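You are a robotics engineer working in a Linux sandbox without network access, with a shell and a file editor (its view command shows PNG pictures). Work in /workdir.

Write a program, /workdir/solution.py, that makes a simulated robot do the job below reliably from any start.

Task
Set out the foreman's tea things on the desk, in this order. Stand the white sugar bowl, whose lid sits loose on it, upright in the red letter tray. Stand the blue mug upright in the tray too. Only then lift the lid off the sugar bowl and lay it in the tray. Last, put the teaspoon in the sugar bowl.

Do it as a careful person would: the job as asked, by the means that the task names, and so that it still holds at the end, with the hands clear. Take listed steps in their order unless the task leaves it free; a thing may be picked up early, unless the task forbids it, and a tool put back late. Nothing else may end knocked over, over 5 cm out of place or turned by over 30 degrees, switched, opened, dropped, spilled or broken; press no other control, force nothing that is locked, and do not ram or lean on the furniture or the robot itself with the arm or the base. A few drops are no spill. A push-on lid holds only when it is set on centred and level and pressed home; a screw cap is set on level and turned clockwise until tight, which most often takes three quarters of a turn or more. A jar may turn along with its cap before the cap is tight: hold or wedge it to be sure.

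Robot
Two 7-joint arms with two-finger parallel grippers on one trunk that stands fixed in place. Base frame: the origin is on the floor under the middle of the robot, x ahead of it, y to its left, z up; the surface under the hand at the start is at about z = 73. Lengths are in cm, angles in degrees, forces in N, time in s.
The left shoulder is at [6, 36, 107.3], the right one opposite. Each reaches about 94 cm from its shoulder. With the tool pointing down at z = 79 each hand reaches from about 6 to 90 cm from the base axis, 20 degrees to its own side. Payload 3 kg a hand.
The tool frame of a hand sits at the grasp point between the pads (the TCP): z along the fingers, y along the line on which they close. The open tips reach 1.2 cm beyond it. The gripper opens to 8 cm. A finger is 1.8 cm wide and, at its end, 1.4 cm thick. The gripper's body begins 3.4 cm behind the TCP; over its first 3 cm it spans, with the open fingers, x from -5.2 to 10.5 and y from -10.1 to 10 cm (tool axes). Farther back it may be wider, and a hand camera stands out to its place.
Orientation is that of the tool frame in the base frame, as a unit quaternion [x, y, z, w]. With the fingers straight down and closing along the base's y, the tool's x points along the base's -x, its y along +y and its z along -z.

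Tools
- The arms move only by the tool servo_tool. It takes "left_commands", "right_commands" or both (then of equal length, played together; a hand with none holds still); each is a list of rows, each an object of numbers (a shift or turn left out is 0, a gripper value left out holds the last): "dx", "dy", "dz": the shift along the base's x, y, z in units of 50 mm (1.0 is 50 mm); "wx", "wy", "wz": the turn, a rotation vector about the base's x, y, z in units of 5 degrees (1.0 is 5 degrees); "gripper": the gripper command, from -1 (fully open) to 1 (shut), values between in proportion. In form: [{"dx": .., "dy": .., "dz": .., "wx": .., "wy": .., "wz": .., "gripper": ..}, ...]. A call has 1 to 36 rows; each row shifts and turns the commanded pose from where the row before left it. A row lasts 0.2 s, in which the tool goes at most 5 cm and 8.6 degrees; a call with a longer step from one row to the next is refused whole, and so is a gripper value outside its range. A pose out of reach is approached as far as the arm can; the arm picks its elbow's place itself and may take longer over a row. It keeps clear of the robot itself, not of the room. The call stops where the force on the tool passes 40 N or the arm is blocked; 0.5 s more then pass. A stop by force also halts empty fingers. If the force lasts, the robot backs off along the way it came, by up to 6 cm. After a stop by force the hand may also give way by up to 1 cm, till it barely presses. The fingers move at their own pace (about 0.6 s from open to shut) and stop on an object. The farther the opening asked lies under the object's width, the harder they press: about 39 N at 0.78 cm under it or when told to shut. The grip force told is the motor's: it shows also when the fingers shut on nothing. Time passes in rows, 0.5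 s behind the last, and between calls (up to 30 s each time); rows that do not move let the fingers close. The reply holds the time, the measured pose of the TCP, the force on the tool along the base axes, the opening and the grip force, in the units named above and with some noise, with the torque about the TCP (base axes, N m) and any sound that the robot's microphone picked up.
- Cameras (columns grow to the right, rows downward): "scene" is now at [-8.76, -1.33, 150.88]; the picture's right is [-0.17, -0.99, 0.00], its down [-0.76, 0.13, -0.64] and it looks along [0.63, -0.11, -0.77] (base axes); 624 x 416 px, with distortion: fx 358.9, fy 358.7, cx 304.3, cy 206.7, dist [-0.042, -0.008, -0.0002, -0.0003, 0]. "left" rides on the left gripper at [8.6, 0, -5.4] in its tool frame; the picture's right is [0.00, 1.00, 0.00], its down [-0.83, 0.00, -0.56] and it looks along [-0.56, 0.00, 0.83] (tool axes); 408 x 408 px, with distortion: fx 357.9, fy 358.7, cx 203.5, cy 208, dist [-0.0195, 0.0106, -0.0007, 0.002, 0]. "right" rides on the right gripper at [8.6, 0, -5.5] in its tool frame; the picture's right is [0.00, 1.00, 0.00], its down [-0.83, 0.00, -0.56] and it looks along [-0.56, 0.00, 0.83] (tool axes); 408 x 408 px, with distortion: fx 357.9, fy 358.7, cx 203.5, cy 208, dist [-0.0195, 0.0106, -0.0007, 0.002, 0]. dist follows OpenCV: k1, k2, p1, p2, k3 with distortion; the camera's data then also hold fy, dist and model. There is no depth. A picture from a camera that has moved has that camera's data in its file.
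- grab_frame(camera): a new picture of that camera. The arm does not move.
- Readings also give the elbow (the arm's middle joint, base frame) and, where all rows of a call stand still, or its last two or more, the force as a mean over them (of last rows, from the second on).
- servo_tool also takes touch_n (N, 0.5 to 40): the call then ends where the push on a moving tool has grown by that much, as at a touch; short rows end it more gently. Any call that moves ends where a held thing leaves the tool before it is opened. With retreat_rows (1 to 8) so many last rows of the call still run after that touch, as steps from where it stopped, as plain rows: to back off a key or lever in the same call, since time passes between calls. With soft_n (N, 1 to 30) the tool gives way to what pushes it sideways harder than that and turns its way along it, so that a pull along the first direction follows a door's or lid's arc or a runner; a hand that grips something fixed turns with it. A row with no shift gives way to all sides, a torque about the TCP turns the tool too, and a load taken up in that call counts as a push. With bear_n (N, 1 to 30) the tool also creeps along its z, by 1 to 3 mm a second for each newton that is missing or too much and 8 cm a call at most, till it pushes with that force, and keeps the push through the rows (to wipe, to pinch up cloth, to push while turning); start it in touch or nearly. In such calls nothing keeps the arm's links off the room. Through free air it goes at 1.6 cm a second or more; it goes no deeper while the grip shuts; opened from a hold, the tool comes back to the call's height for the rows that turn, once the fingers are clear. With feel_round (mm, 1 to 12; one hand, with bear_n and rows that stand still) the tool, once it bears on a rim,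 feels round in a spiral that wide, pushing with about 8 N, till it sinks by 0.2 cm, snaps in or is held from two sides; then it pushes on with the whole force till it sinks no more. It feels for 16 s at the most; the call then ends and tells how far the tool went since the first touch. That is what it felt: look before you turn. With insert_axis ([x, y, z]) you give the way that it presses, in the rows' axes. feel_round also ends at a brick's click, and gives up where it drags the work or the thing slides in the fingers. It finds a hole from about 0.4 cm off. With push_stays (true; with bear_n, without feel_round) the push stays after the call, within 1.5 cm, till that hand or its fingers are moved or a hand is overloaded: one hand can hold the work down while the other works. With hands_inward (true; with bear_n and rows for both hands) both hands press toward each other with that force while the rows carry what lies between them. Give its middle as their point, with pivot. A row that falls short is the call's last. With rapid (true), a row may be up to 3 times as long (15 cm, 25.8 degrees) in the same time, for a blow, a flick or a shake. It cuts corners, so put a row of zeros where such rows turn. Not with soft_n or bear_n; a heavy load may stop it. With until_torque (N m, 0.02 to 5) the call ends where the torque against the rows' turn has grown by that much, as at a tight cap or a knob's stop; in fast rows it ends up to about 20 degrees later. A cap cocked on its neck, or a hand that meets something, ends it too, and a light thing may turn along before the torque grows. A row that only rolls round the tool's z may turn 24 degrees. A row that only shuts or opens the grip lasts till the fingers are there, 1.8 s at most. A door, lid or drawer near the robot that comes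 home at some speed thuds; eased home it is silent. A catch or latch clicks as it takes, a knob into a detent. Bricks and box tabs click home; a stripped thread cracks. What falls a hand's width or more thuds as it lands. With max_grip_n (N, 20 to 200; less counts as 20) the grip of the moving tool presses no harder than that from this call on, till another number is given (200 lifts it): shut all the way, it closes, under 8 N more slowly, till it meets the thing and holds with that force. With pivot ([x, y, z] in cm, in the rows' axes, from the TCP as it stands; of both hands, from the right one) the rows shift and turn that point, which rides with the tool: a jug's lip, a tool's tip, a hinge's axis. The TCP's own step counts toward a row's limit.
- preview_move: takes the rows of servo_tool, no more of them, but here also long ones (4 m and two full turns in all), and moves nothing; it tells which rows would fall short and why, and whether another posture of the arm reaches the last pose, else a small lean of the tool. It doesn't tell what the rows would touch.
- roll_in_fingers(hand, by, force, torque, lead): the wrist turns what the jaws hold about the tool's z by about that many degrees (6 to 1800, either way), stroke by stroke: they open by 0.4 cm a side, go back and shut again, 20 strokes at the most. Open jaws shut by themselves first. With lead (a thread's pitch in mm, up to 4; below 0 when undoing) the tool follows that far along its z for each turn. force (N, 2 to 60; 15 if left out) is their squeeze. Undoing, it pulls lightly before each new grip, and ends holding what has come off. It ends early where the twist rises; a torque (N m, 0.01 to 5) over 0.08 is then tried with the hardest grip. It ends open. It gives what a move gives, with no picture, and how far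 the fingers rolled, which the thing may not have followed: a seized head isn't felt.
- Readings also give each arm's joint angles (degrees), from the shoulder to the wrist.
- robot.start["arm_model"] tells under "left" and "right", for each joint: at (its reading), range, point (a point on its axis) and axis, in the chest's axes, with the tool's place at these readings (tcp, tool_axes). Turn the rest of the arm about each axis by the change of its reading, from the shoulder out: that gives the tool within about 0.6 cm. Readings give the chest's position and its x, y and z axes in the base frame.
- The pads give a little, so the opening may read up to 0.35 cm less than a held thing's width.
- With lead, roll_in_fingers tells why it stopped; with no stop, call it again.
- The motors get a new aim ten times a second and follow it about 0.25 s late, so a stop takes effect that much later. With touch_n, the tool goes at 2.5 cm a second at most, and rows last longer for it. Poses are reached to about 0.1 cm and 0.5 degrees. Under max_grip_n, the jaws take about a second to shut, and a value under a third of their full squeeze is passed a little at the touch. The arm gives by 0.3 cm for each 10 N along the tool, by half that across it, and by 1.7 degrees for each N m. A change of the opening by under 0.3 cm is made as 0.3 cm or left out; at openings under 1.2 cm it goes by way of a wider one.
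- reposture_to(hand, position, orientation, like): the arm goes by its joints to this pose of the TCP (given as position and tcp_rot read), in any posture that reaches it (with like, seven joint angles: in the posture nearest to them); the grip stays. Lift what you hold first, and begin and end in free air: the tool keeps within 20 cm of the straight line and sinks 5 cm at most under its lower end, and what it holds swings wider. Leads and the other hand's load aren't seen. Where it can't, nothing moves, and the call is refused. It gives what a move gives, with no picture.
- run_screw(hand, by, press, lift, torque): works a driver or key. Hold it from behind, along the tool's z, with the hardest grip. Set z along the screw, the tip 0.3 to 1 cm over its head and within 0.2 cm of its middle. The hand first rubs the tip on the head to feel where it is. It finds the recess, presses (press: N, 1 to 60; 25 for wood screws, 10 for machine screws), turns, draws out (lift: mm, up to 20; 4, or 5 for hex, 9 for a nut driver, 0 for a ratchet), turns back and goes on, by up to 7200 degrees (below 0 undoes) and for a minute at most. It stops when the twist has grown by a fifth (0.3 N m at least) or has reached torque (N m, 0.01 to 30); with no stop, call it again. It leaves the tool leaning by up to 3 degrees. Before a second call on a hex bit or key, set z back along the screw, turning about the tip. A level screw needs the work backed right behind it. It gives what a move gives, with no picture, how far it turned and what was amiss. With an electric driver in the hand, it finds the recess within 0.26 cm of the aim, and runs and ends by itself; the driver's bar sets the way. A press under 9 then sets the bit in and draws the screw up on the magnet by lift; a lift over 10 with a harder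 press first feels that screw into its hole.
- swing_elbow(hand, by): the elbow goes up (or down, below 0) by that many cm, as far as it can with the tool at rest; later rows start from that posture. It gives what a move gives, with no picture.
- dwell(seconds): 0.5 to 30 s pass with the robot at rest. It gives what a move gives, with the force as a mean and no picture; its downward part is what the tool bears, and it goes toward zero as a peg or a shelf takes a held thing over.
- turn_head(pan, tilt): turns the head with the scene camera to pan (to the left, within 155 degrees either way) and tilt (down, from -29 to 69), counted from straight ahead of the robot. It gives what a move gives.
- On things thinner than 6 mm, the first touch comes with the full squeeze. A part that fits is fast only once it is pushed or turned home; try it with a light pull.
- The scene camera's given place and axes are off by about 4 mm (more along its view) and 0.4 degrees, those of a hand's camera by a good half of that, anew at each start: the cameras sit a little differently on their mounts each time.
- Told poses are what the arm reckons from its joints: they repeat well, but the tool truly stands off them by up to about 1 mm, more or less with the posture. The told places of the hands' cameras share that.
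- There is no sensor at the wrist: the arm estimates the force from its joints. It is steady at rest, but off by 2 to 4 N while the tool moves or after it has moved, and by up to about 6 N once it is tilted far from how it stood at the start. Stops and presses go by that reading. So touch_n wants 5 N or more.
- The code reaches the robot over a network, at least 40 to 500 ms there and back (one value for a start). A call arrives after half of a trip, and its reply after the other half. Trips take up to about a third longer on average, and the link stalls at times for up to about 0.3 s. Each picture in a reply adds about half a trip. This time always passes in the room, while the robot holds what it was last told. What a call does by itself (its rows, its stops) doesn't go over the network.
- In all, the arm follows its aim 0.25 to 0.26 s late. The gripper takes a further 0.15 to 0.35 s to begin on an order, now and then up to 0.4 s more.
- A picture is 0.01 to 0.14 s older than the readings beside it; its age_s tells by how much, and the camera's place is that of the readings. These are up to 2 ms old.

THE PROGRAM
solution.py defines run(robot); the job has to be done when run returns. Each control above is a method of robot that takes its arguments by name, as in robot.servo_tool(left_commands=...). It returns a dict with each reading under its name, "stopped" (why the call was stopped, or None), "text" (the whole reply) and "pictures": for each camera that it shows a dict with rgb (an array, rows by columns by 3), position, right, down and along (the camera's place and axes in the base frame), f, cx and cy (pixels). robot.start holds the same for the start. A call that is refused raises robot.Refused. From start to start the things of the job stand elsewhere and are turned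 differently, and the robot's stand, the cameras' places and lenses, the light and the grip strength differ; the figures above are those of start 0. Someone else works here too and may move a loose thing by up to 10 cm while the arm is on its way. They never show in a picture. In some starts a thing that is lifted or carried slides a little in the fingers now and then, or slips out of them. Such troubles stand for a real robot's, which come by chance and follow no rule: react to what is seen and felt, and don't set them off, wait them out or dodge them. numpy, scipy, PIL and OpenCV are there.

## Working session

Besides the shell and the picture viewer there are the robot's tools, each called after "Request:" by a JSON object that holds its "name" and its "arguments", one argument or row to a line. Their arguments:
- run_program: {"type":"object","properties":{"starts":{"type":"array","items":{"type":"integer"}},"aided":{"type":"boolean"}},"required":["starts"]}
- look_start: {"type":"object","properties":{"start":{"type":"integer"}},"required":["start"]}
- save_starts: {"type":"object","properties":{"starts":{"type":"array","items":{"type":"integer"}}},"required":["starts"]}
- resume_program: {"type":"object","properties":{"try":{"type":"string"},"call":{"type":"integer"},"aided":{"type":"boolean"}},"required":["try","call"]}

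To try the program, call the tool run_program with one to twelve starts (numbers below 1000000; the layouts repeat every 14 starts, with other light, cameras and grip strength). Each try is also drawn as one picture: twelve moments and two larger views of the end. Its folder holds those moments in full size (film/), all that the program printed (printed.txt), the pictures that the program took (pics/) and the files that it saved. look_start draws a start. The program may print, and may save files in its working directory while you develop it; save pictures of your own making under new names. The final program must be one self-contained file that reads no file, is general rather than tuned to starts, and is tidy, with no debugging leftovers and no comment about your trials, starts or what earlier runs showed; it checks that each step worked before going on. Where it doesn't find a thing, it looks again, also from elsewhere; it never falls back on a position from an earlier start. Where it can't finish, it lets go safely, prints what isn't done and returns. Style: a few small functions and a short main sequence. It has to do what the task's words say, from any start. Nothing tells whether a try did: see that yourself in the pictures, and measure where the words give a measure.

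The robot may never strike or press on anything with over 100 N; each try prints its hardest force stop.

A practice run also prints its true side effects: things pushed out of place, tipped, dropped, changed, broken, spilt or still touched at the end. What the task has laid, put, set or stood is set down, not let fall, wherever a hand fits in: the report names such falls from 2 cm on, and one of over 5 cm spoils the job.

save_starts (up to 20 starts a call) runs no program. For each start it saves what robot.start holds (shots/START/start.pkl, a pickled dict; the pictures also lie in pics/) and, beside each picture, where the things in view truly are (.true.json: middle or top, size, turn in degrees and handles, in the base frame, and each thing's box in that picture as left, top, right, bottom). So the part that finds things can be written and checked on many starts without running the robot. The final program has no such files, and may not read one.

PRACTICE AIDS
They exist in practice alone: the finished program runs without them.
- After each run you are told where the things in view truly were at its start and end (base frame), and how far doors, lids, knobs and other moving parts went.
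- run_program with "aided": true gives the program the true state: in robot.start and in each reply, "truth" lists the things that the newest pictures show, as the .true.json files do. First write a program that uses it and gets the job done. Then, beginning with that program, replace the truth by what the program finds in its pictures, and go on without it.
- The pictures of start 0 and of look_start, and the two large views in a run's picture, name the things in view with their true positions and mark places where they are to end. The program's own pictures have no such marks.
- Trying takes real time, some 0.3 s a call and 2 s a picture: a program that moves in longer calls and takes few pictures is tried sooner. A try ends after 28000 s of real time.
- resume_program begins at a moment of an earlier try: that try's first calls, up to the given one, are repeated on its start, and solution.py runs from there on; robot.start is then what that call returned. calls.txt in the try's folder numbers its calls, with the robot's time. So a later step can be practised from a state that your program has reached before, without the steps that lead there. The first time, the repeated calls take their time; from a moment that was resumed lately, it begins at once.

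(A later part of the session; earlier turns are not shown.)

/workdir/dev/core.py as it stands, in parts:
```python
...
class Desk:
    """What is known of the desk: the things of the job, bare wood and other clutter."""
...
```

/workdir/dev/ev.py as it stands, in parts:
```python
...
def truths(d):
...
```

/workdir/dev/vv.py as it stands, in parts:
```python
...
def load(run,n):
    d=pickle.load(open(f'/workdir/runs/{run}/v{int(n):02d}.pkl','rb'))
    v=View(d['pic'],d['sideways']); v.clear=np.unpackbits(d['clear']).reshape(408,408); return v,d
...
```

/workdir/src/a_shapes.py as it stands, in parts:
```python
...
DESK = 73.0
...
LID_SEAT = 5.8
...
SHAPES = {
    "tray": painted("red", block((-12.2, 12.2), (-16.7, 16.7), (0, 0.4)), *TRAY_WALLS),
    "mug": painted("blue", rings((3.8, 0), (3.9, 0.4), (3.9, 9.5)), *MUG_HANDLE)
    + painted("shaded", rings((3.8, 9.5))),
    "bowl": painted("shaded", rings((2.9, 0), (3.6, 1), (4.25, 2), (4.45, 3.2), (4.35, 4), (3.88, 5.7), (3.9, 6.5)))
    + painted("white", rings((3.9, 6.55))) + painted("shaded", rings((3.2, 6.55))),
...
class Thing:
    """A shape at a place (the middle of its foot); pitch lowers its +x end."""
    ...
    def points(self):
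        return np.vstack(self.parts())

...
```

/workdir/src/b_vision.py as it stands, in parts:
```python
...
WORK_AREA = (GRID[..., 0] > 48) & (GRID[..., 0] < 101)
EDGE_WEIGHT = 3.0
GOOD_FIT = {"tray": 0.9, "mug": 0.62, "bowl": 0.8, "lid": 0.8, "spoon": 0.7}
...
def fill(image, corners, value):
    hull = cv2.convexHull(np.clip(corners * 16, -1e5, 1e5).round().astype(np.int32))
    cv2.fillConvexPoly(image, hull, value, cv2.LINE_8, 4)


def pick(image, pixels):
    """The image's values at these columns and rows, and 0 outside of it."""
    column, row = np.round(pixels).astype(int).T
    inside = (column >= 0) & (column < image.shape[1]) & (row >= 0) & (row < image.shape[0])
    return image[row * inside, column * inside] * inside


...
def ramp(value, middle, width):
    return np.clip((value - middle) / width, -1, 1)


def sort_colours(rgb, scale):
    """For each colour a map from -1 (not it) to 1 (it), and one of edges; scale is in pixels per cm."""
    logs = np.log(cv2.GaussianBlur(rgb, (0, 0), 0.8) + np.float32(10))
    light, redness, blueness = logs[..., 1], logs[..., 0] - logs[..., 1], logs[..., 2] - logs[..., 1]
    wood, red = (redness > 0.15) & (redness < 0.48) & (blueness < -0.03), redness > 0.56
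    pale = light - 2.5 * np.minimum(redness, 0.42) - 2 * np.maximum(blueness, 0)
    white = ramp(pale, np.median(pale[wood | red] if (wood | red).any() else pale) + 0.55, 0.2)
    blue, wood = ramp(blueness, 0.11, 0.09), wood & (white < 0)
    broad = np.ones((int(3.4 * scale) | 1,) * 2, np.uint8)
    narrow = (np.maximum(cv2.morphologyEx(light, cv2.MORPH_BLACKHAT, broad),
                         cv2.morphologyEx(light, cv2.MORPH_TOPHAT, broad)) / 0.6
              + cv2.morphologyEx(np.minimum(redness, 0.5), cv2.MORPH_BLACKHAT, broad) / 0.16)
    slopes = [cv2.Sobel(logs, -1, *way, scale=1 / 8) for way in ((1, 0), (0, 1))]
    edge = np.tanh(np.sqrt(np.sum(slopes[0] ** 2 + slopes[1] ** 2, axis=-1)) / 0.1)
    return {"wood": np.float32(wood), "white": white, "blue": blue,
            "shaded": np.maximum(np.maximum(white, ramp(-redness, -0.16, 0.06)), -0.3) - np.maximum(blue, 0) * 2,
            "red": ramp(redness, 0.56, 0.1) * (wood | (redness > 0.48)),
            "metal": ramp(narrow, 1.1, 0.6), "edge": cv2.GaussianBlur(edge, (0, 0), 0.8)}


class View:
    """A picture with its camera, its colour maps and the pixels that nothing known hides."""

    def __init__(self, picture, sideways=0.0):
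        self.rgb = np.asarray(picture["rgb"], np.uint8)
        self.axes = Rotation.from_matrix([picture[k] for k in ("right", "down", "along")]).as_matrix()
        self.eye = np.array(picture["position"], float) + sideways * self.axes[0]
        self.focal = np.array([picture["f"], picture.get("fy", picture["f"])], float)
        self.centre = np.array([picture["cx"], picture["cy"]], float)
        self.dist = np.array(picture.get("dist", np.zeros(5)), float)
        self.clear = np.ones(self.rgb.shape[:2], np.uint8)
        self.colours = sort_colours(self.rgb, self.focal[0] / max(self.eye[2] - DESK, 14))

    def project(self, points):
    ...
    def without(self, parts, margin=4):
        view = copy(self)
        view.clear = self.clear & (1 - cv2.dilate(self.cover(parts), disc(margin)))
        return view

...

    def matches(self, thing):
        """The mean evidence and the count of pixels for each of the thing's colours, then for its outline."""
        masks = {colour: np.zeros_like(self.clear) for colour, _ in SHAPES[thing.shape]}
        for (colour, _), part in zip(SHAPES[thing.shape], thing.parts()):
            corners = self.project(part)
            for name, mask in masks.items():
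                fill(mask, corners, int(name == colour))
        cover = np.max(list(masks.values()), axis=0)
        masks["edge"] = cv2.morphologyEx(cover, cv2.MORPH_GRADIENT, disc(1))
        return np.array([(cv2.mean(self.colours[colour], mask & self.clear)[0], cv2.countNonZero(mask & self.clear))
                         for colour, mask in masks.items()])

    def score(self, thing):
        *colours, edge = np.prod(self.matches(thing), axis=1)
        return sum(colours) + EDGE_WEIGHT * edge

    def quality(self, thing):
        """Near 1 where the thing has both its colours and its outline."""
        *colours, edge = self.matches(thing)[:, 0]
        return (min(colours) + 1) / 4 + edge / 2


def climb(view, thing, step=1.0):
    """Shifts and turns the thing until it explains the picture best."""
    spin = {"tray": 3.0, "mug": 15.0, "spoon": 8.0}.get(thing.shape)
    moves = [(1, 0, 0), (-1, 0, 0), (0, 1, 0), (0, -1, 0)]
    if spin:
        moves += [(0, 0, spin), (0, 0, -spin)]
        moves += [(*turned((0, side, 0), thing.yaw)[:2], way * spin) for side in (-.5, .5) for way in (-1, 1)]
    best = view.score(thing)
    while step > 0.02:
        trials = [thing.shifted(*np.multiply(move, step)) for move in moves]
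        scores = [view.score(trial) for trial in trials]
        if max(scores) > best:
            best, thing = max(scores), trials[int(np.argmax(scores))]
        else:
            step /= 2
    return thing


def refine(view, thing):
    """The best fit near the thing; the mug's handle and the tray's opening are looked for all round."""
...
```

```bash
cd /workdir && cat src/e_job.py; cat build.sh dev/wrap.py dev/lg.sh dev/vv.py dev/ev.py; ls runs dev
```

```text
# ---------------------------------------------------------------- the desk and the job

SURVEY = [("left", 54, 45), ("left", 54, 15), ("right", 54, -10), ("right", 54, -35)]
SEARCH = [("right", 66, -20), ("right", 44, -15), ("left", 44, 25), ("left", 64, 5), ("left", 66, 35)]
STEPS = {"bowl": "the sugar bowl is not in the tray", "mug": "the mug is not in the tray",
         "lid": "the lid is not in the tray", "spoon": "the teaspoon is not in the sugar bowl"}


class Desk:
    """What is known of the desk: the things of the job, bare wood and other clutter."""

    def __init__(self):
        self.things, self.lost = {}, dict.fromkeys(SHAPES)
        self.lid_on, self.held = True, None
        self.bare, self.covered = np.zeros((2, *GRID.shape[:2]), bool)

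    def note(self, thing):
        self.things[thing.shape] = thing
        self.lost.pop(thing.shape, None)
        if thing.shape == "bowl" and self.lid_on:
            self.note(Thing("lid", thing.place + (0, 0, LID_SEAT)))

    def forget(self, name):
        if name in self.things:
            self.lost[name] = self.things.pop(name).place
        if name == "bowl" and self.lid_on:
            self.forget("lid")

    def others(self, *but):
        """All things but these, the one in the hand and a lid on either."""
        but = {*but, self.held}
        if "bowl" in but and self.lid_on:
            but.add("lid")
        return [thing for name, thing in self.things.items() if name not in but]

    def parts(self, *but):
        """The parts of the other things; of the tray only its walls, with the open side closed."""
        return [part for thing in self.others(*but) for part in
                (thing.parts()[1:4] + thing.shifted(0, 0, 180).parts()[3:4] if thing.shape == "tray" else thing.parts())]

    def front(self):
        """The x of the desk's front edge."""
        return np.median(GRID[np.argmax(self.bare, axis=0), 0, 0][self.bare.any(0)]) if self.bare.any() else 0

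    def heights(self, margin, *but):
        """A height map of the other things, widened by the margin; clutter counts as tall."""
        heights = np.full(GRID.shape[:2], DESK - 0.6, np.float32)
        for part in sorted(self.parts(*but), key=lambda part: part[:, 2].max()):
            fill(heights, on_grid(part), part[:, 2].max())
        clutter = np.uint8(self.covered & ~self.bare & (GRID[..., 0] > self.front() + 3) | (GRID[..., 0] > 102))
        clutter = cv2.dilate(cv2.erode(clutter, disc(1.5 / CELL)), disc(3 / CELL))
        return np.maximum(cv2.dilate(heights, disc(margin / CELL)), clutter * (DESK + 35))

    def note_ground(self, view, clutter=False):
        clear = view.without([part for thing in self.others() for part in thing.parts()], 8).clear
        self.bare |= view.flatten(view.colours["wood"] * clear, DESK) > 0.9
        self.covered |= clutter & (view.flatten((1 - view.colours["wood"]) * clear, DESK) > 0.9)

    def track(self, view, name):
        """Fits the thing anew if it should be in sight, and forgets it if it isn't there."""
        view = view.without(self.parts(name) if name == "spoon" else self.parts(name, "tray"))
        thing = self.things.get(name)
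        if thing and view.share(thing) < (0.8 if name == "tray" else 0.55):
            return False
        thing = thing and refine(view, thing)
        if not thing or view.quality(thing) < GOOD_FIT[name]:
            thing = detect(view, name, self.things.get("tray"))
        self.note(thing) if thing else self.forget(name)
        return thing is not None

    def update(self, view):
        """Brings everything up to date from the view; tells which things were seen."""
        names = [name for name in SHAPES if name != self.held and not (name == "lid" and self.lid_on)]
        seen = {name for name in names if self.track(view, name)}
        self.note_ground(view)
        return seen

    def is_done(self, name):
        thing = self.things.get(name)
        if name == "spoon":
            return bool(thing and thing.pitch)
        return bool(thing and "tray" in self.things and in_tray(self.things["tray"], thing)
                    and not (name == "lid" and self.lid_on))


class Job:
    """The two hands at work on the desk."""

    def __init__(self, robot):
        self.hands = {name: Hand(robot, name) for name in ("left", "right")}
        self.desk, self.held = Desk(), None

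    def rest(self, but=None):
        for hand in self.hands.values():
            if hand is not but and not hand.is_over(hand.rest):
                hand.move(*route(hand, hand.rest, self.desk.heights(2.5)))

    def travel(self, hand, pose):
        self.rest(but=hand)
        hand.move(*route(hand, hand.unwound(pose), self.desk.heights(2.5)))

    def look_from(self, side, x, y):
        self.travel(self.hands[side], np.array([x, y, DESK + 43, 0, 0, 0]))
        view = self.hands[side].view()
        self.desk.update(view)
        return view

    def look_at(self, hand, place):
        x, y, _ = place - hand.shoulder
        yaw = np.degrees(np.arctan2(y, x))
        over = hand.shoulder + turned((min(np.hypot(x, y) - 5, 72), 0, 0), yaw)
        self.travel(hand, np.r_[over[:2], DESK + 25, yaw, 0, 0])
        return self.desk.update(hand.view())

    def survey(self):
        """Calibrates the cameras and maps the whole desk."""
        for hand in self.hands.values():
            hand.calibrate()
        for view in [self.look_from(*spot) for spot in SURVEY]:
            self.desk.note_ground(view, clutter=True)

    def search(self):
        """Looks for what is missing: where it last was, then all over the desk."""
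        for name, place in list(self.desk.lost.items()):
            if name in self.desk.lost and place is not None:
                self.look_at(self.hands["left" if place[1] > 0 else "right"], place)
        for spot in SURVEY + SEARCH:
            if self.desk.lost:
                self.look_from(*spot)
        if "lid" in self.desk.lost and "bowl" in self.desk.things:
            self.desk.lid_on = True
            self.desk.note(self.desk.things["bowl"])

    def hover(self, name, levels):
        """Goes over the planned pose and looks from each of the levels, till the plan holds."""
        looks = 0
        for _ in range(10):
            for needed in {name, "tray", "bowl"} & set(self.desk.lost):
                raise Mishap(f"the {needed} is not to be seen")
            move = plan(name, self.desk, self.hands.values(), self.held)
            pose = move.release if self.held else backed(move.grasp, GRIPS[name].behind)
            looks *= move.hand.is_over(pose)
            if looks == len(levels):
                return move
            self.travel(move.hand, raised(pose, levels[looks]))
            if not self.held and abs(move.hand.width - GRIPS[name].opening) > 0.3:
                move.hand.grip(GRIPS[name].opening)
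            self.desk.update(move.hand.view())
            looks += 1
        raise Mishap("each look changes the plan")

    def take(self, name):
        move, grip = self.hover(name, (9, 3)), GRIPS[name]
        hand, self.held = move.hand, move
        if hand.lower(raised(backed(move.grasp, grip.behind), grip.beyond)):
            raise Mishap("the fingers met something")
        hand.move(raised(move.grasp, grip.beyond), step=0.6)
        hand.lower(raised(move.grasp, -grip.beyond), 0.15)
        if hand.pose[2] > move.grasp[2] + 0.3:
            raise Mishap("the fingers did not get low enough")
        hand.grip(0)
        if not grip.least < hand.width < grip.most:
            raise Mishap("the fingers missed it")
        before = self.desk.others()
        self.desk.held = name
        self.desk.lid_on &= name != "lid"
        hand.load = [rotation(move.grasp).inv().apply(part - move.grasp[:3])
                     for thing in before if not any(thing is other for other in self.desk.others())
                     for part in thing.parts()]
        hand.move(raised(hand.pose, 1.5), step=0.7)
        if hand.width < grip.least:
            raise Mishap("it slid in the fingers")

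    def put(self, name):
        move = self.hover(name, (1.5,))
        if not move.hand.lower(raised(move.release, 0.7)):
            move.hand.lower(raised(move.release, -0.6), 0.15)
        if move.hand.width < GRIPS[name].least / 2:
            raise Mishap("it slipped out")
        if move.hand.pose[2] > move.release[2] + 1.5:
            raise Mishap("it came down on something")
        self.release()
        self.desk.note(move.goal)
        if name == "spoon" and move.goal.pitch:
            self.desk.held = "spoon"
            self.look_at(move.hand, move.goal.place)
            return
        if name not in self.look_at(move.hand, move.goal.place):
            self.desk.forget(name)

    def release(self):
        """Opens the fingers and draws them out the way they came."""
        hand, grip = self.held.hand, GRIPS[self.held.thing.shape]
        hand.grip(grip.opening)
        hand.load, self.held, self.desk.held = [], None, None
        out = raised(backed(hand.pose, grip.behind), grip.beyond)
        hand.follow([raised(hand.pose, grip.beyond), out], 0.8)
        hand.follow([raised(out, 7)], 2)

    def recover(self):
        """After a mishap: puts back what is still in the hand, lets go and leaves the thing to be found anew."""
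        if not self.held:
            return
        hand, name = self.held.hand, self.held.thing.shape
        if hand.load:
            hand.grip(0)
            if hand.width > GRIPS[name].least / 2:
                with suppress(Mishap):
                    self.travel(hand, raised(self.held.grasp, 1.5))
                    hand.lower(raised(self.held.grasp, -0.6), 0.3)
        self.release()
        self.desk.lid_on &= name != "lid"
        self.desk.forget(name)

    def bring(self, name):
        """Brings the thing to where it belongs, and starts over after any mishap."""
        for _ in range(8):
            try:
                self.search()
                if self.desk.is_done(name):
                    break
                self.take(name)
                self.put(name)
                if name == "spoon" and self.desk.is_done(name):
                    break
            except Mishap as mishap:
                print(f"{name}: {mishap}")
                self.recover()
        return self.desk.is_done(name)


def run(robot):
    job = Job(robot)
    job.survey()
    for name in STEPS:
        if not job.bring(name):
            break
    job.rest()
    for name, complaint in STEPS.items():
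        if not job.desk.is_done(name):
            print("Not done:", complaint)
#!/bin/bash
cd /workdir; cat src/a_shapes.py src/b_vision.py src/c_hands.py src/d_plan.py src/e_job.py > dev/core.py
cp dev/core.py solution.py; [ "$1" = dev ] && cat dev/wrap.py >> solution.py
[ "$2" = cheat ] && echo "_CHEAT=True" >> solution.py
python3 -c "import ast;ast.parse(open('solution.py').read())"; wc -l dev/core.py


# ======== DEV WRAPPER
import pickle as _pk, time as _tm, traceback as _tb
_CHEAT=False; _LOG=[]; _T={}; _N=[0]; _R=[None]
def _log(*a):
    with open('log.txt','a') as f: print(*a,file=f)
_TN={'tray':'letter tray','mug':'mug','bowl':'sugar bowl','lid':'sugar bowl lid','spoon':'teaspoon'}
def _true(shape):
    t=_T.get(_TN[shape])
    if not t: return None
    p=np.r_[t['centre'][:2],t['foot_top_z'][0]]
    if shape=='mug': p=p-turned((1.9,0,0),t['yaw'])
    return Thing(shape,p,t['yaw'])
def _upd(r):
    _R[0]=r; _T.update({t['name']:t for t in r.get('truth',[]) or []})
_send=Hand.send
def _send2(self,rows,**o):
    s=_send(self,rows,**o); r=self.reading; _upd(r)
    _log(f"  {r['clock']:.1f} {self.name[0]} n={len(rows)} {'T' if o else ''} {np.round(self.measured(),2).tolist()} F={r[self.name+'_force']} w={self.width} j={np.round(r[self.name+'_joint angles']).astype(int).tolist()}", ('STOP '+s[:70]) if s else '', r.get('sound','') or r.get('sounds',''))
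    if 'microphone' in r['text'] or 'sound' in r['text'] or 'heard' in r['text']: _log('   TEXT',r['text'][-200:].replace('\n',' / '))
    return s
Hand.send=_send2
_view=Hand.view
def _view2(self):
    rb=self.robot
    class P:
        def grab_frame(_,**k):
            r=rb.grab_frame(**k); _upd(r); return r
    self.robot=P(); v=_view(self); self.robot=rb; v.hand=self; v.reading=_R[0]; return v
Hand.view=_view2
_update=Desk.update
def _update2(self,view):
    _N[0]+=1; t0=_tm.process_time()
    before={k:(t.shape,t.place,t.yaw,t.pitch) for k,t in self.things.items()}
    seen=_update(self,view); line=f'LOOK {_N[0]} {_tm.process_time()-t0:.1f}s'
    for n in seen:
        t=self.things[n]; tt=_true(n); line+=f' | {n} q{view.without(self.parts(n,"tray")).quality(t):.2f}'
        if tt: line+=f' e={np.round(t.place-tt.place,2).tolist()}'+(f' {(t.yaw-tt.yaw+180)%360-180:.0f}' if n not in('bowl','lid') else '')
        else: line+=f' at {np.round(t.place,1).tolist()} {t.yaw:.0f}'
    _log(line,'lost',list(self.lost))
    r=view.reading; h=view.hand
    _pk.dump(dict(pic=r['pictures'][h.name],sideways=h.sideways,clear=np.packbits(view.clear),truth=r.get('truth'),before=before,lid_on=self.lid_on,held=self.held,pose=h.measured(),
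        after={k:(t.shape,t.place,t.yaw,t.pitch) for k,t in self.things.items()}),open(f'v{_N[0]:02d}.pkl','wb'))
    if _CHEAT:
        now={t['name'] for t in r.get('truth')}
        for n in SHAPES:
            if n!=self.held and (_TN[n] in now or (n in before and n in self.lost)) and not(n=='lid' and self.lid_on) and not (n=='spoon' and _T[_TN[n]]['tilt']>20):
                t=_true(n); self.note(replace(t,yaw=0) if n in('bowl','lid') else t); seen.add(n)
    return seen
Desk.update=_update2
_plan=plan
def plan(name,desk,hands,held=None):
    t0=_tm.process_time(); m=_plan(name,desk,hands,held)
    _log(f'PLAN {name} {m.hand.name} c={m.cost:.1f} g={np.round(m.grasp,1).tolist()} r={np.round(m.release,1).tolist()} goal={np.round(m.goal.place,1).tolist()},{m.goal.yaw:.0f} {_tm.process_time()-t0:.1f}s')
    return m
_cal=Hand.calibrate
def _cal2(self):
    _cal(self); _log('CAL',self.name,round(self.sideways,3))
Hand.calibrate=_cal2
_rel=Job.release
def _rel2(self):
    n=self.held.thing.shape; _log('RELEASE',n,_T.get(_TN[n])); _rel(self)
Job.release=_rel2
_rec=Job.recover
def _rec2(self):
    _log('MISHAP',_tb.format_exc().splitlines()[-1]); _rec(self)
Job.recover=_rec2
_sur=Job.survey
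def _sur2(self):
    _sur(self); d=self.desk
    _pk.dump(dict(bare=np.packbits(d.bare),covered=np.packbits(d.covered),things={k:(t.shape,t.place,t.yaw,t.pitch) for k,t in d.things.items()}),open('desk.pkl','wb'))
Job.survey=_sur2
#!/bin/bash
# compact log view
cut -c1-${2:-230} runs/$1/log.txt | sed -e 's/ j=\[.*\]//' -e 's/, /,/g'
import sys,pickle
sys.path.insert(0,'/workdir/dev')
from core import *
def load(run,n):
    d=pickle.load(open(f'/workdir/runs/{run}/v{int(n):02d}.pkl','rb'))
    v=View(d['pic'],d['sideways']); v.clear=np.unpackbits(d['clear']).reshape(408,408); return v,d
if __name__=='__main__':
    ims=[]; col=sys.argv[1]
    for a in sys.argv[2:]:
        run,ns=a.split(':')
        for n in ns.split(','):
            v,d=load(run,n); im=v.rgb.copy(); im[v.clear==0]=im[v.clear==0]*.6
            for k,t in d['after'].items():
                c,_=cv2.findContours(v.cover(Thing(*t).parts()),0,1); cv2.drawContours(im,c,-1,(0,255,0),1)
            cv2.putText(im,f'{run[4:]}:{n}',(5,15),0,.5,(255,255,0),1); ims.append(im)
            for c in col.split(',') if col!='-' else []: ims.append(np.dstack([np.uint8((v.colours[c]+1)*127)]*3))
    nc=min(4,len(ims))
    while len(ims)%nc: ims.append(ims[0]*0)
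    cv2.imwrite('/workdir/dev/v.png',np.vstack([np.hstack(ims[i:i+nc]) for i in range(0,len(ims),nc)])[...,::-1])
import sys,glob,pickle,time
sys.path.insert(0,'/workdir/dev')
from core import *
import core
from multiprocessing import Pool
cv2.setNumThreads(1)
TN={'tray':'letter tray','mug':'mug','bowl':'sugar bowl','lid':'sugar bowl lid','spoon':'teaspoon'}
def truths(d):
    T={t['name']:t for t in d['truth']}; out={}
    for n in SHAPES:
        t=T.get(TN[n])
        if t and n!=d['held'] and t['tilt']<8 and t['foot_top_z'][0]<(80 if n=='lid' and d['held']!='bowl' else 73.6):
            p=np.r_[t['centre'][:2],max(t['foot_top_z'][0],73)]
            if n=='mug': p=p-turned((1.9,0,0),t['yaw'])
            out[n]=Thing(n,p,t['yaw'])
    return out
def one(f):
    d=pickle.load(open(f,'rb')); v=View(d['pic'],d['sideways']); v.clear=np.unpackbits(d['clear']).reshape(408,408)
    D=Desk(); D.things=truths(d); D.lid_on='lid' in D.things and D.things['lid'].place[2]>76
    rng=np.random.default_rng(abs(hash(f[-20:]))%1000); res=[]
    for n,t in D.things.items():
        if n=='lid' and D.lid_on: continue
        w=v.without(D.parts(n) if n=='spoon' else D.parts(n,'tray')); sh=w.share(t); dist=np.linalg.norm(t.place-v.eye)
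        if sh>.3:
            g=refine(w,t.shifted(*rng.uniform(-.7,.7,2),rng.uniform(-3,3)))
            e=g.place-t.place; r=v.axes[0]
            res.append(('pos',f,n,sh,dist,e@r,e@np.cross(r,(0,0,1)),(g.yaw-t.yaw+180)%360-180,w.quality(g),w.matches(g)[:,0].round(2).tolist()))
            a=rng.uniform(0,6.28); g=refine(w,t.shifted(*rng.uniform(3,9)*np.array([np.cos(a),np.sin(a)]),rng.uniform(-10,10)))
            if np.linalg.norm(g.place-t.place)>1.5 and w.share(g)>.3: res.append(('neg',f,n,w.share(g),dist,0,0,0,w.quality(g),w.matches(g)[:,0].round(2).tolist()))
    if DET:
      for n in SHAPES:
        if n==d['held'] or (n=='lid' and D.lid_on): continue
        w=v.without(D.parts(n) if n=='spoon' else D.parts(n,'tray')); t=D.things.get(n); hit=False
        for g in guesses(w,n,1 if n=='tray' else 3):
            if 'tray' in D.things and n!='tray' and in_tray(D.things['tray'],g): g=replace(g,place=np.r_[g.place[:2],TRAY_FLOOR])
            g=refine(w,g)
            if t and np.linalg.norm(g.place-t.place)<1.5 and (n!='spoon' or abs((g.yaw-t.yaw+180)%360-180)<20): hit=True
            elif w.share(g)>.8: res.append(('fp',f,n,w.share(g),np.linalg.norm(g.place-v.eye),*g.place[:2],0,w.quality(g),w.matches(g)[:,0].round(2).tolist()))
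        if t and w.share(t)>.85 and not hit: res.append(('miss',f,n,w.share(t),0,0,0,0,0,[]))
    return res
DET='det' in sys.argv
if __name__=='__main__':
    fs=[f for a in sys.argv[1:] if a!='det' for f in sorted(glob.glob(f'/workdir/runs/{a}/v*.pkl'))]
    R=[r for rs in Pool(2).map(one,fs) for r in rs]; pickle.dump(R,open('/workdir/dev/ev.pkl','wb'))
    nm=lambda r:r[1].split('/')[-2]+':'+r[1][-6:-4]
    for n in SHAPES:
        for lo,hi in ((0,24),(24,45),(45,200)):
            P=[r for r in R if r[0]=='pos' and r[2]==n and lo<=r[4]<hi and r[3]>(.75 if n=='tray' else .4)]
            if not P: continue
            A=np.array([r[5:9] for r in P]); print(f'{n:5s} {lo}-{hi} n={len(P)} lat {A[:,0].mean():.2f}±{A[:,0].std():.2f} max {abs(A[:,0]).max():.2f} lon {A[:,1].mean():.2f}±{A[:,1].std():.2f} max {abs(A[:,1]).max():.2f} yawmax {abs(A[:,2]).max():.0f} q {np.percentile(A[:,3],[0,10,50]).round(2)}')
        P=sorted([r for r in R if r[0]=='pos' and r[2]==n and r[3]>(.75 if n=='tray' else .4)],key=lambda r:r[8])[:3]; print('   low',[(nm(r),round(r[3],1).item(),r[9]) for r in P])
        for k in ('neg','fp','miss'):
            N=sorted([r for r in R if r[0]==k and r[2]==n and (k=='miss' or r[3]>(.75 if n=='tray' else .4))],key=lambda r:-r[8])
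            if N: print('  ',k,len(N),[(nm(r),round(float(r[8]),2),r[9]) for r in N[:3]])
dev:
cam.py
core.py
cs.py
desk0.pkl
desk1.pkl
desk10.pkl
desk11.pkl
desk2.pkl
desk3.pkl
desk4.pkl
desk5.pkl
desk6.pkl
desk7.pkl
desk8.pkl
desk9.pkl
ev.pkl
ev.py
fp.py
gv.py
held.py
lg.sh
lib0.py
m0.png
m12.png
m4.png
m8.png
mont.py
offl.py
offp.py
prof.py
prof2.py
sv.py
tr.py
tv.py
v.png
vv.py
wrap.py

runs:
002_start2
003_start0
004_start0
005_start0
005_start1
005_start12
005_start14
005_start15
005_start17
005_start20
005_start21
005_start3
005_start6
005_start7
005_start8
006_start0
006_start1
006_start10
006_start11
006_start2
006_start3
006_start4
006_start5
006_start6
006_start7
006_start8
006_start9
007_start0
007_start6
007_start9
008_start0
008_start1
008_start4
008_start5
008_start6
008_start7
```

```bash
cd /workdir && ./build.sh dev cheat && cd dev && time python3 ev.py '008*' '007*' det
```

```text
830 dev/core.py
tray  24-45 n=2 lat -0.05±0.03 max 0.08 lon 0.38±0.25 max 0.63 yawmax 0 q [0.76 0.77 0.82]
tray  45-200 n=5 lat -0.10±0.08 max 0.17 lon 0.02±0.32 max 0.50 yawmax 1 q [0.82 0.83 0.86]
   low [('008_start7:08', 0.8, [0.89, 0.58]), ('008_start7:03', 0.8, [0.9, 0.69]), ('007_start9:03', 1.0, [0.89, 0.73])]
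   fp 18 [('008_start5:03', 0.89, [0.94, 0.81]), ('008_start5:03', 0.89, [0.95, 0.8]), ('008_start1:04', 0.87, [0.91, 0.79])]
   miss 1 [('008_start1:12', 0.0, [])]
mug   0-24 n=30 lat -0.01±0.12 max 0.55 lon -0.04±0.15 max 0.36 yawmax 24 q [0.7  0.73 0.78]
mug   24-45 n=54 lat 0.01±0.12 max 0.52 lon 0.09±0.20 max 0.58 yawmax 17 q [0.6  0.79 0.86]
mug   45-200 n=22 lat 0.03±0.07 max 0.21 lon 0.02±0.30 max 0.89 yawmax 8 q [0.78 0.85 0.89]
   low [('008_start4:11', 0.4, [0.67, 0.0, 0.7]), ('008_start7:19', 0.4, [0.71, 0.65, 0.58]), ('008_start7:09', 0.7, [0.81, 0.95, 0.53])]
   neg 8 [('008_start5:09', 0.49, [0.22, 0.99, 0.37]), ('007_start6:19', 0.47, [0.21, 0.54, 0.33]), ('007_start9:10', 0.38, [-0.17, -0.23, 0.37])]
   fp 23 [('008_start0:01', 0.72, [0.83, 0.81, 0.53]), ('008_start0:01', 0.72, [0.83, 0.81, 0.53]), ('007_start0:01', 0.72, [0.82, 0.81, 0.53])]
bowl  0-24 n=32 lat 0.20±0.86 max 3.72 lon 0.19±0.20 max 0.60 yawmax 3 q [0.6 0.8 0.9]
bowl  24-45 n=34 lat 0.01±0.12 max 0.54 lon 0.05±0.23 max 0.74 yawmax 3 q [0.8  0.89 0.98]
bowl  45-200 n=21 lat -0.05±0.11 max 0.29 lon -0.00±0.35 max 1.06 yawmax 3 q [0.79 0.89 0.96]
   low [('008_start5:06', 1.0, [0.71, 0.97, 0.34]), ('008_start5:05', 1.0, [0.77, 0.9, 0.32]), ('008_start7:06', 1.0, [0.93, 0.85, 0.5])]
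   neg 7 [('008_start7:16', 0.63, [0.95, 0.38, 0.57]), ('008_start5:05', 0.62, [0.81, 0.9, 0.33]), ('008_start5:06', 0.59, [0.74, 0.99, 0.32])]
   fp 107 [('008_start0:19', 0.83, [0.84, 0.9, 0.75]), ('008_start0:14', 0.77, [0.95, 1.0, 0.58]), ('008_start4:02', 0.77, [0.97, 0.94, 0.58])]
   miss 2 [('008_start5:05', 0.0, []), ('008_start5:06', 0.0, [])]
lid   24-45 n=9 lat -0.02±0.07 max 0.14 lon -0.02±0.12 max 0.29 yawmax 3 q [0.95 0.96 0.98]
   low [('008_start7:20', 1.0, [0.92, 0.94]), ('008_start7:16', 1.0, [0.93, 0.95]), ('008_start1:23', 0.4, [0.98, 0.95])]
   fp 35 [('008_start1:16', 0.84, [0.98, 0.69]), ('008_start0:19', 0.83, [0.92, 0.69]), ('008_start7:19', 0.82, [0.98, 0.64])]
spoon 0-24 n=17 lat -0.07±0.13 max 0.50 lon -0.29±0.72 max 1.94 yawmax 3 q [0.66 0.72 0.85]
spoon 24-45 n=14 lat 0.16±0.41 max 0.91 lon -0.20±0.55 max 1.37 yawmax 5 q [0.81 0.82 0.86]
spoon 45-200 n=30 lat -0.10±0.24 max 1.06 lon -0.03±0.24 max 0.62 yawmax 8 q [0.71 0.78 0.82]
   low [('008_start0:28', 1.0, [0.6, 0.52]), ('008_start4:02', 1.0, [0.42, 0.71]), ('008_start1:22', 1.0, [0.56, 0.65])]
   neg 19 [('008_start4:05', 0.79, [0.74, 0.72]), ('008_start1:10', 0.78, [0.82, 0.64]), ('008_start1:22', 0.71, [0.56, 0.64])]
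   fp 568 [('008_start6:08', 0.93, [0.95, 0.88]), ('007_start6:08', 0.93, [0.93, 0.89]), ('008_start1:21', 0.92, [0.98, 0.86])]
   miss 1 [('008_start1:22', 0.0, [])]
real	5m42.497s
user	10m43.885s
sys	0m15.919s
```

```bash
cd /workdir/dev && python3 vv.py shaded,white,edge 008_start5:5 008_start7:6 008_start0:19
```

```text
(no output)
```

View /workdir/dev/v.png

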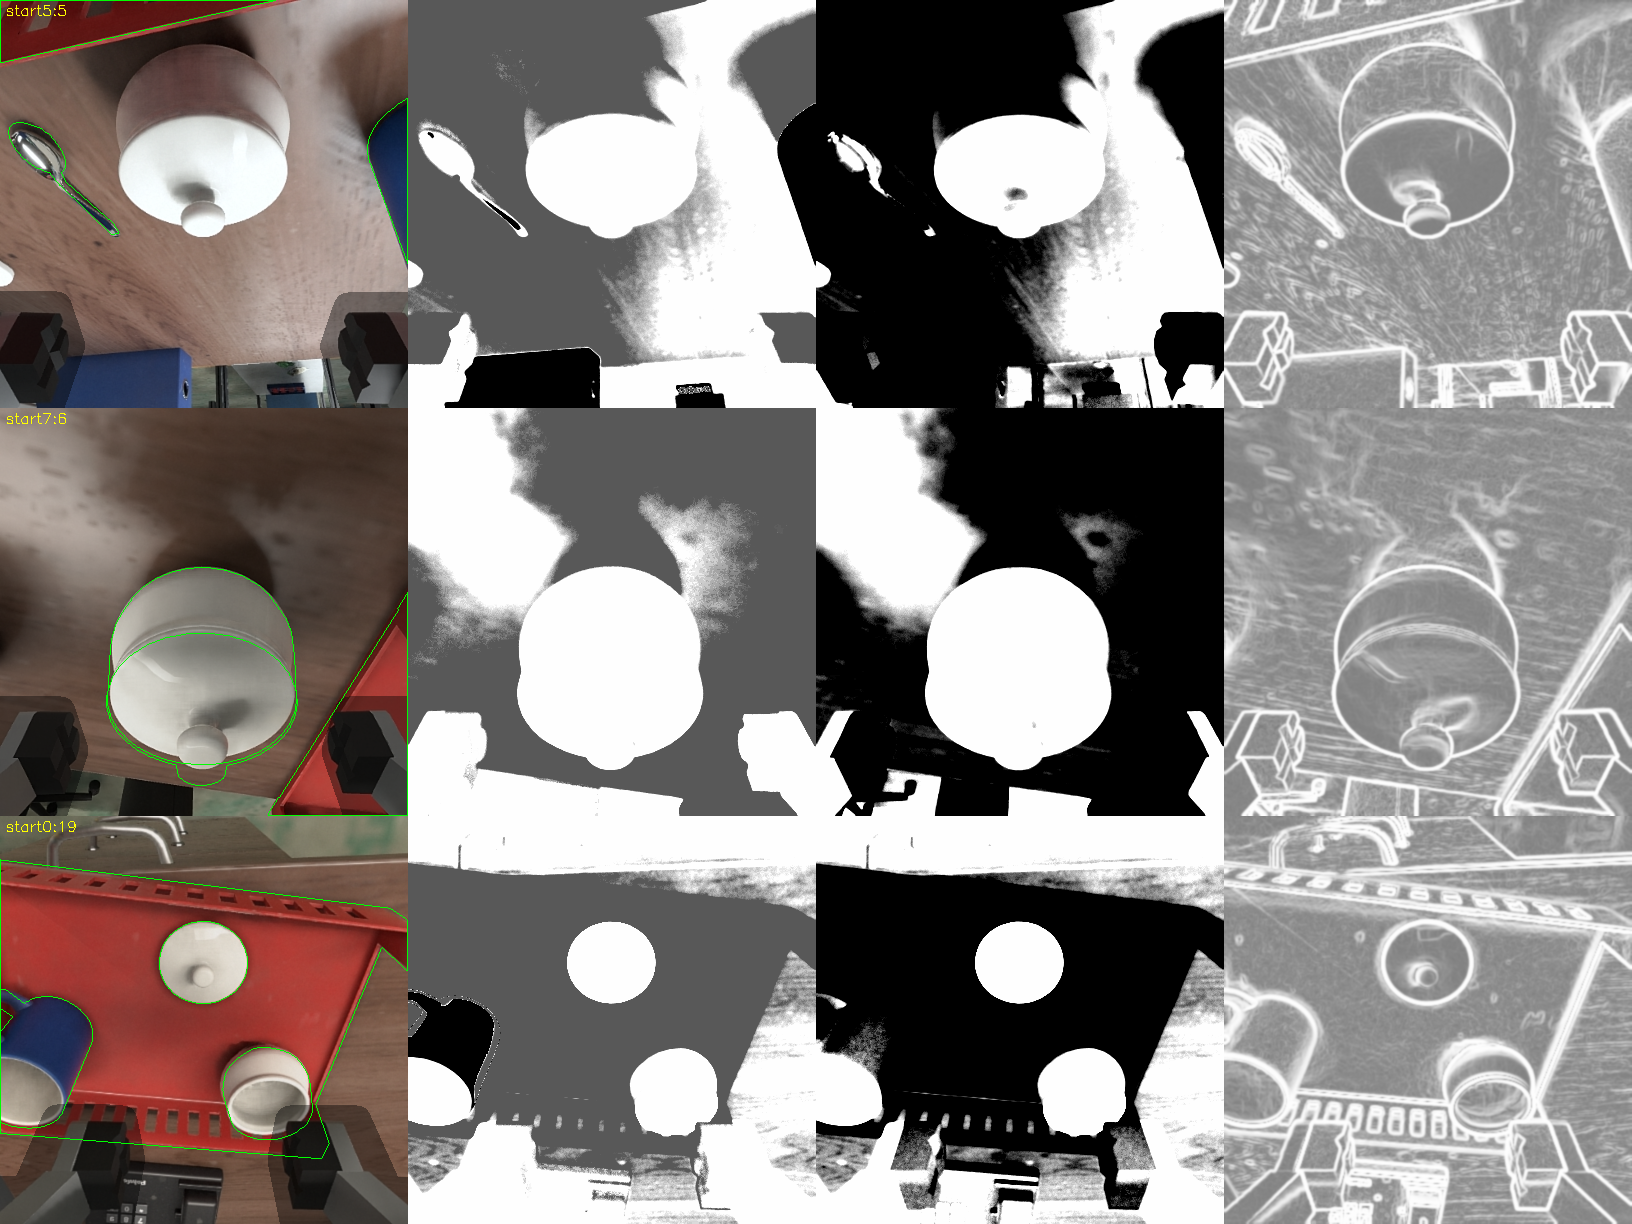

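```bash
cd /workdir && cp src/b_vision.py dev/b_vision_old.py && python3 - <<'EOF'
import re
s=open('src/b_vision.py').read()
a=s.index('def sort_colours'); b=s.index('class View')
s=s[:a]+'''def sort_colours(logs, scale):
    """For each colour a map from -1 (not it) to 1 (it); scale is in pixels per cm."""
    light, redness, blueness = logs[..., 1], logs[..., 0] - logs[..., 1], logs[..., 2] - logs[..., 1]
    wood, red = (redness > 0.15) & (redness < 0.48) & (blueness < -0.03), redness > 0.56
    pale = light - 2.5 * np.minimum(redness, 0.42) - 2 * np.maximum(blueness, 0)
    white = ramp(pale, np.median(pale[wood | red] if (wood | red).any() else pale) + 0.55, 0.2)
    blue, wood = ramp(blueness, 0.11, 0.09), wood & (white < 0)
    broad = np.ones((int(3.4 * scale) | 1,) * 2, np.uint8)
    narrow = (np.maximum(cv2.morphologyEx(light, cv2.MORPH_BLACKHAT, broad),
                         cv2.morphologyEx(light, cv2.MORPH_TOPHAT, broad)) / 0.6
              + cv2.morphologyEx(np.minimum(redness, 0.5), cv2.MORPH_BLACKHAT, broad) / 0.16)
    return {"wood": np.float32(wood), "white": white, "blue": blue,
            "shaded": np.maximum(np.maximum(white, ramp(-redness, -0.16, 0.06)), -0.3) - np.maximum(blue, 0) * 2,
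            "red": ramp(redness, 0.56, 0.1) * (wood | (redness > 0.48)), "metal": ramp(narrow, 1.1, 0.6)}


def find_edges(image, strong):
    """A complex map of edges: its size tells how clear the edge is, its angle twice the slope's direction."""
    slopes = cv2.Sobel(image, -1, 1, 0, scale=1 / 8) + 1j * cv2.Sobel(image, -1, 0, 1, scale=1 / 8)
    edges = np.sum(np.atleast_3d(slopes) ** 2, axis=-1)
    return edges * np.tanh(np.sqrt(np.abs(edges)) / strong) / (np.abs(edges) + 1e-9)


def blurred(edges, width):
    return cv2.GaussianBlur(edges.real, (0, 0), width) + 1j * cv2.GaussianBlur(edges.imag, (0, 0), width)


def outline(mask):
    """The pixels on the mask's outline, and the edge that is to be expected at each."""
    loops = [loop[:, 0] for loop in cv2.findContours(mask, cv2.RETR_LIST, cv2.CHAIN_APPROX_NONE)[0]] or [np.zeros((0, 2), int)]
    along = np.vstack([np.roll(loop, 3, 0) - np.roll(loop, -3, 0) for loop in loops]) @ (1, 1j)
    return np.vstack(loops), -along ** 2 / (np.abs(along) ** 2 + 1e-9)


'''+s[b:]
s=s.replace('''        self.clear = np.ones(self.rgb.shape[:2], np.uint8)
        self.colours = sort_colours(self.rgb, self.focal[0] / max(self.eye[2] - DESK, 14))
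''','''        self.clear = np.pad(np.ones(np.subtract(self.rgb.shape[:2], 4), np.uint8), 2)
        self.scale = self.focal[0] / max(self.eye[2] - DESK, 14)
        self.logs = np.log(cv2.GaussianBlur(self.rgb.astype(np.float32), (0, 0), 0.8) + 10)
        self.colours = sort_colours(self.logs, self.scale)
        edges = find_edges(self.logs, STRONG)
        self.edges = 0.6 * blurred(edges, 0.6) + 0.6 * blurred(edges, 0.15 * self.scale)
''')
a=s.index('    def matches'); b=s.index('def climb')
s=s[:a]+'''    def matches(self, thing):
        """The mean evidence and the count of pixels for the thing's outline, then for each of its colours."""
        masks = {colour: np.zeros_like(self.clear) for colour, _ in SHAPES[thing.shape]}
        for (colour, _), part in zip(SHAPES[thing.shape], thing.parts()):
            corners = self.project(part)
            for name, mask in masks.items():
                fill(mask, corners, int(name == colour))
        pixels, expected = map(np.concatenate, zip(*map(outline, masks.values())))
        found = np.real(pick(self.edges, pixels) * expected.conj())[pick(self.clear, pixels) > 0]
        return np.array([(found.sum() / (len(found) + 1), len(found))] + [
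            (cv2.mean(self.colours[colour], mask & self.clear)[0], cv2.countNonZero(mask & self.clear))
            for colour, mask in masks.items()])

    def score(self, thing):
        edge, *colours = np.prod(self.matches(thing), axis=1)
        return edge + COLOUR_WEIGHT * sum(colours) / self.scale

    def quality(self, thing):
        """Near 1 where the thing has both its outline and its colours."""
        edge, *colours = self.matches(thing)[:, 0]
        return edge


'''+s[b:]
s=s.replace('EDGE_WEIGHT = 3.0','COLOUR_WEIGHT = 0.4\nSTRONG = 0.08')
open('src/b_vision.py','w').write(s)
EOF
./build.sh dev cheat
cat > dev/tt.py <<'EOF'
# overlay of TRUE (red) and refined (green) outlines, zoomed:  tt.py shape RUN:n,n ...
import sys
from ev import *
from vv import load
n=sys.argv[1]; ims=[]
for a in sys.argv[2:]:
    run,ns=a.split(':')
    for k in ns.split(','):
        v,d=load(run,k); D=Desk(); D.things=truths(d); D.lid_on='lid' in D.things and D.things['lid'].place[2]>76
        t=D.things[n]; w=v.without(D.parts(n) if n=='spoon' else D.parts(n,'tray')); g=refine(w,t)
        P=v.project(t.points()); c=(P.min(0)+P.max(0))/2; r=(P.max(0)-P.min(0)).max()/2*1.25; z=200/r
        M=np.array([[z,0,200-c[0]*z],[0,z,200-c[1]*z]]); im=v.rgb.copy(); im[w.clear==0]=im[w.clear==0]*.6
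        im=cv2.warpAffine(im,M,(400,400),flags=cv2.INTER_CUBIC)
        parts=g.parts()+(Thing('lid',g.place+(0,0,LID_SEAT)).parts() if n=='bowl' and D.lid_on else [])
        for p in parts:
            h=cv2.convexHull(((v.project(p)-c)*z+200).astype(np.float32)*8).astype(np.int32); cv2.polylines(im,[h],True,(0,255,0),1,cv2.LINE_AA,3)
        cv2.putText(im,f'{run[4:]}:{k} e={np.round(g.place-t.place,2)[:2]} q={w.quality(g):.2f}',(5,15),0,.45,(255,255,0),1); ims.append(im)
nc=min(4,len(ims))
while len(ims)%nc: ims.append(ims[0]*0)
cv2.imwrite('/workdir/dev/v.png',np.vstack([np.hstack(ims[i:i+nc]) for i in range(0,len(ims),nc)])[...,::-1])
EOF
cd dev; time python3 ev.py '008*'
```

```text
850 dev/core.py
tray  24-45 n=2 lat -0.46±0.31 max 0.78 lon 0.77±0.31 max 1.08 yawmax 1 q [0.58 0.59 0.63]
tray  45-200 n=3 lat -0.06±0.12 max 0.18 lon 0.07±0.27 max 0.43 yawmax 1 q [0.77 0.81 0.98]
   low [('008_start7:08', 0.8, [0.58, 0.88]), ('008_start1:12', 0.9, [0.69, 0.9]), ('008_start7:03', 0.8, [0.77, 0.9])]
mug   0-24 n=14 lat -0.05±0.12 max 0.43 lon -0.11±0.28 max 0.75 yawmax 179 q [0.39 0.58 0.8 ]
mug   24-45 n=22 lat -0.06±0.22 max 0.65 lon -0.08±0.23 max 0.60 yawmax 147 q [0.34 0.6  0.92]
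mug   45-200 n=11 lat -0.02±0.20 max 0.45 lon -0.14±0.51 max 1.23 yawmax 31 q [0.79 0.84 0.97]
   low [('008_start7:14', 0.6, [0.34, 0.95, 0.91]), ('008_start7:19', 0.4, [0.39, 0.69, 0.93]), ('008_start4:11', 0.4, [0.41, 0.65, 0.0])]
   neg 19 [('008_start4:01', 0.34, [0.34, 0.21, 0.0]), ('008_start6:12', 0.34, [0.34, -0.33, -0.31]), ('008_start4:03', 0.33, [0.33, 0.62, -1.0])]
bowl  0-24 n=20 lat 0.01±0.11 max 0.31 lon -0.06±0.48 max 1.40 yawmax 3 q [0.22 0.29 0.44]
bowl  24-45 n=25 lat -0.06±0.18 max 0.48 lon -0.16±0.43 max 1.31 yawmax 3 q [0.35 0.49 0.59]
bowl  45-200 n=15 lat -0.08±0.13 max 0.33 lon -0.10±0.48 max 1.38 yawmax 3 q [0.52 0.56 0.64]
   low [('008_start5:14', 1.0, [0.22, 0.66, 0.69]), ('008_start6:18', 1.0, [0.28, 0.73, 0.86]), ('008_start5:05', 1.0, [0.29, 0.47, 0.29])]
   neg 32 [('008_start7:10', 0.55, [0.55, 0.54, 0.9]), ('008_start1:16', 0.51, [0.51, 0.52, -0.05]), ('008_start6:03', 0.45, [0.45, 0.43, 0.72])]
lid   24-45 n=9 lat -0.07±0.15 max 0.45 lon -0.04±0.13 max 0.29 yawmax 3 q [0.55 0.65 1.1 ]
   low [('008_start1:23', 0.4, [0.55, 0.84]), ('008_start1:24', 0.9, [0.67, 0.96]), ('008_start7:20', 1.0, [1.07, 0.89])]
   neg 3 [('008_start1:16', 0.29, [0.29, -0.99]), ('008_start0:29', 0.24, [0.24, 0.93]), ('008_start1:23', 0.0, [0.0, 0.77])]
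spoon 0-24 n=17 lat -0.07±0.14 max 0.49 lon -0.05±0.82 max 2.51 yawmax 4 q [0.39 0.42 0.6 ]
spoon 24-45 n=12 lat -0.03±0.26 max 0.51 lon -0.11±0.35 max 0.60 yawmax 6 q [0.51 0.54 0.61]
spoon 45-200 n=14 lat -0.15±0.27 max 0.82 lon -0.17±0.32 max 0.77 yawmax 1 q [0.58 0.62 0.67]
   low [('008_start6:22', 0.7, [0.39, 0.75]), ('008_start1:18', 1.0, [0.42, 0.72]), ('008_start4:21', 0.8, [0.42, 0.85])]
   neg 26 [('008_start6:21', 0.56, [0.56, 0.8]), ('008_start5:08', 0.54, [0.54, 0.25]), ('008_start6:02', 0.54, [0.54, -0.38])]
real	0m26.918s
user	0m50.747s
sys	0m0.579s
```

```bash
cd /workdir/dev && python3 tt.py bowl 008_start5:5,14 008_start7:6,10 008_start0:5,14,19 008_start6:18
```

```text
(no output)
```

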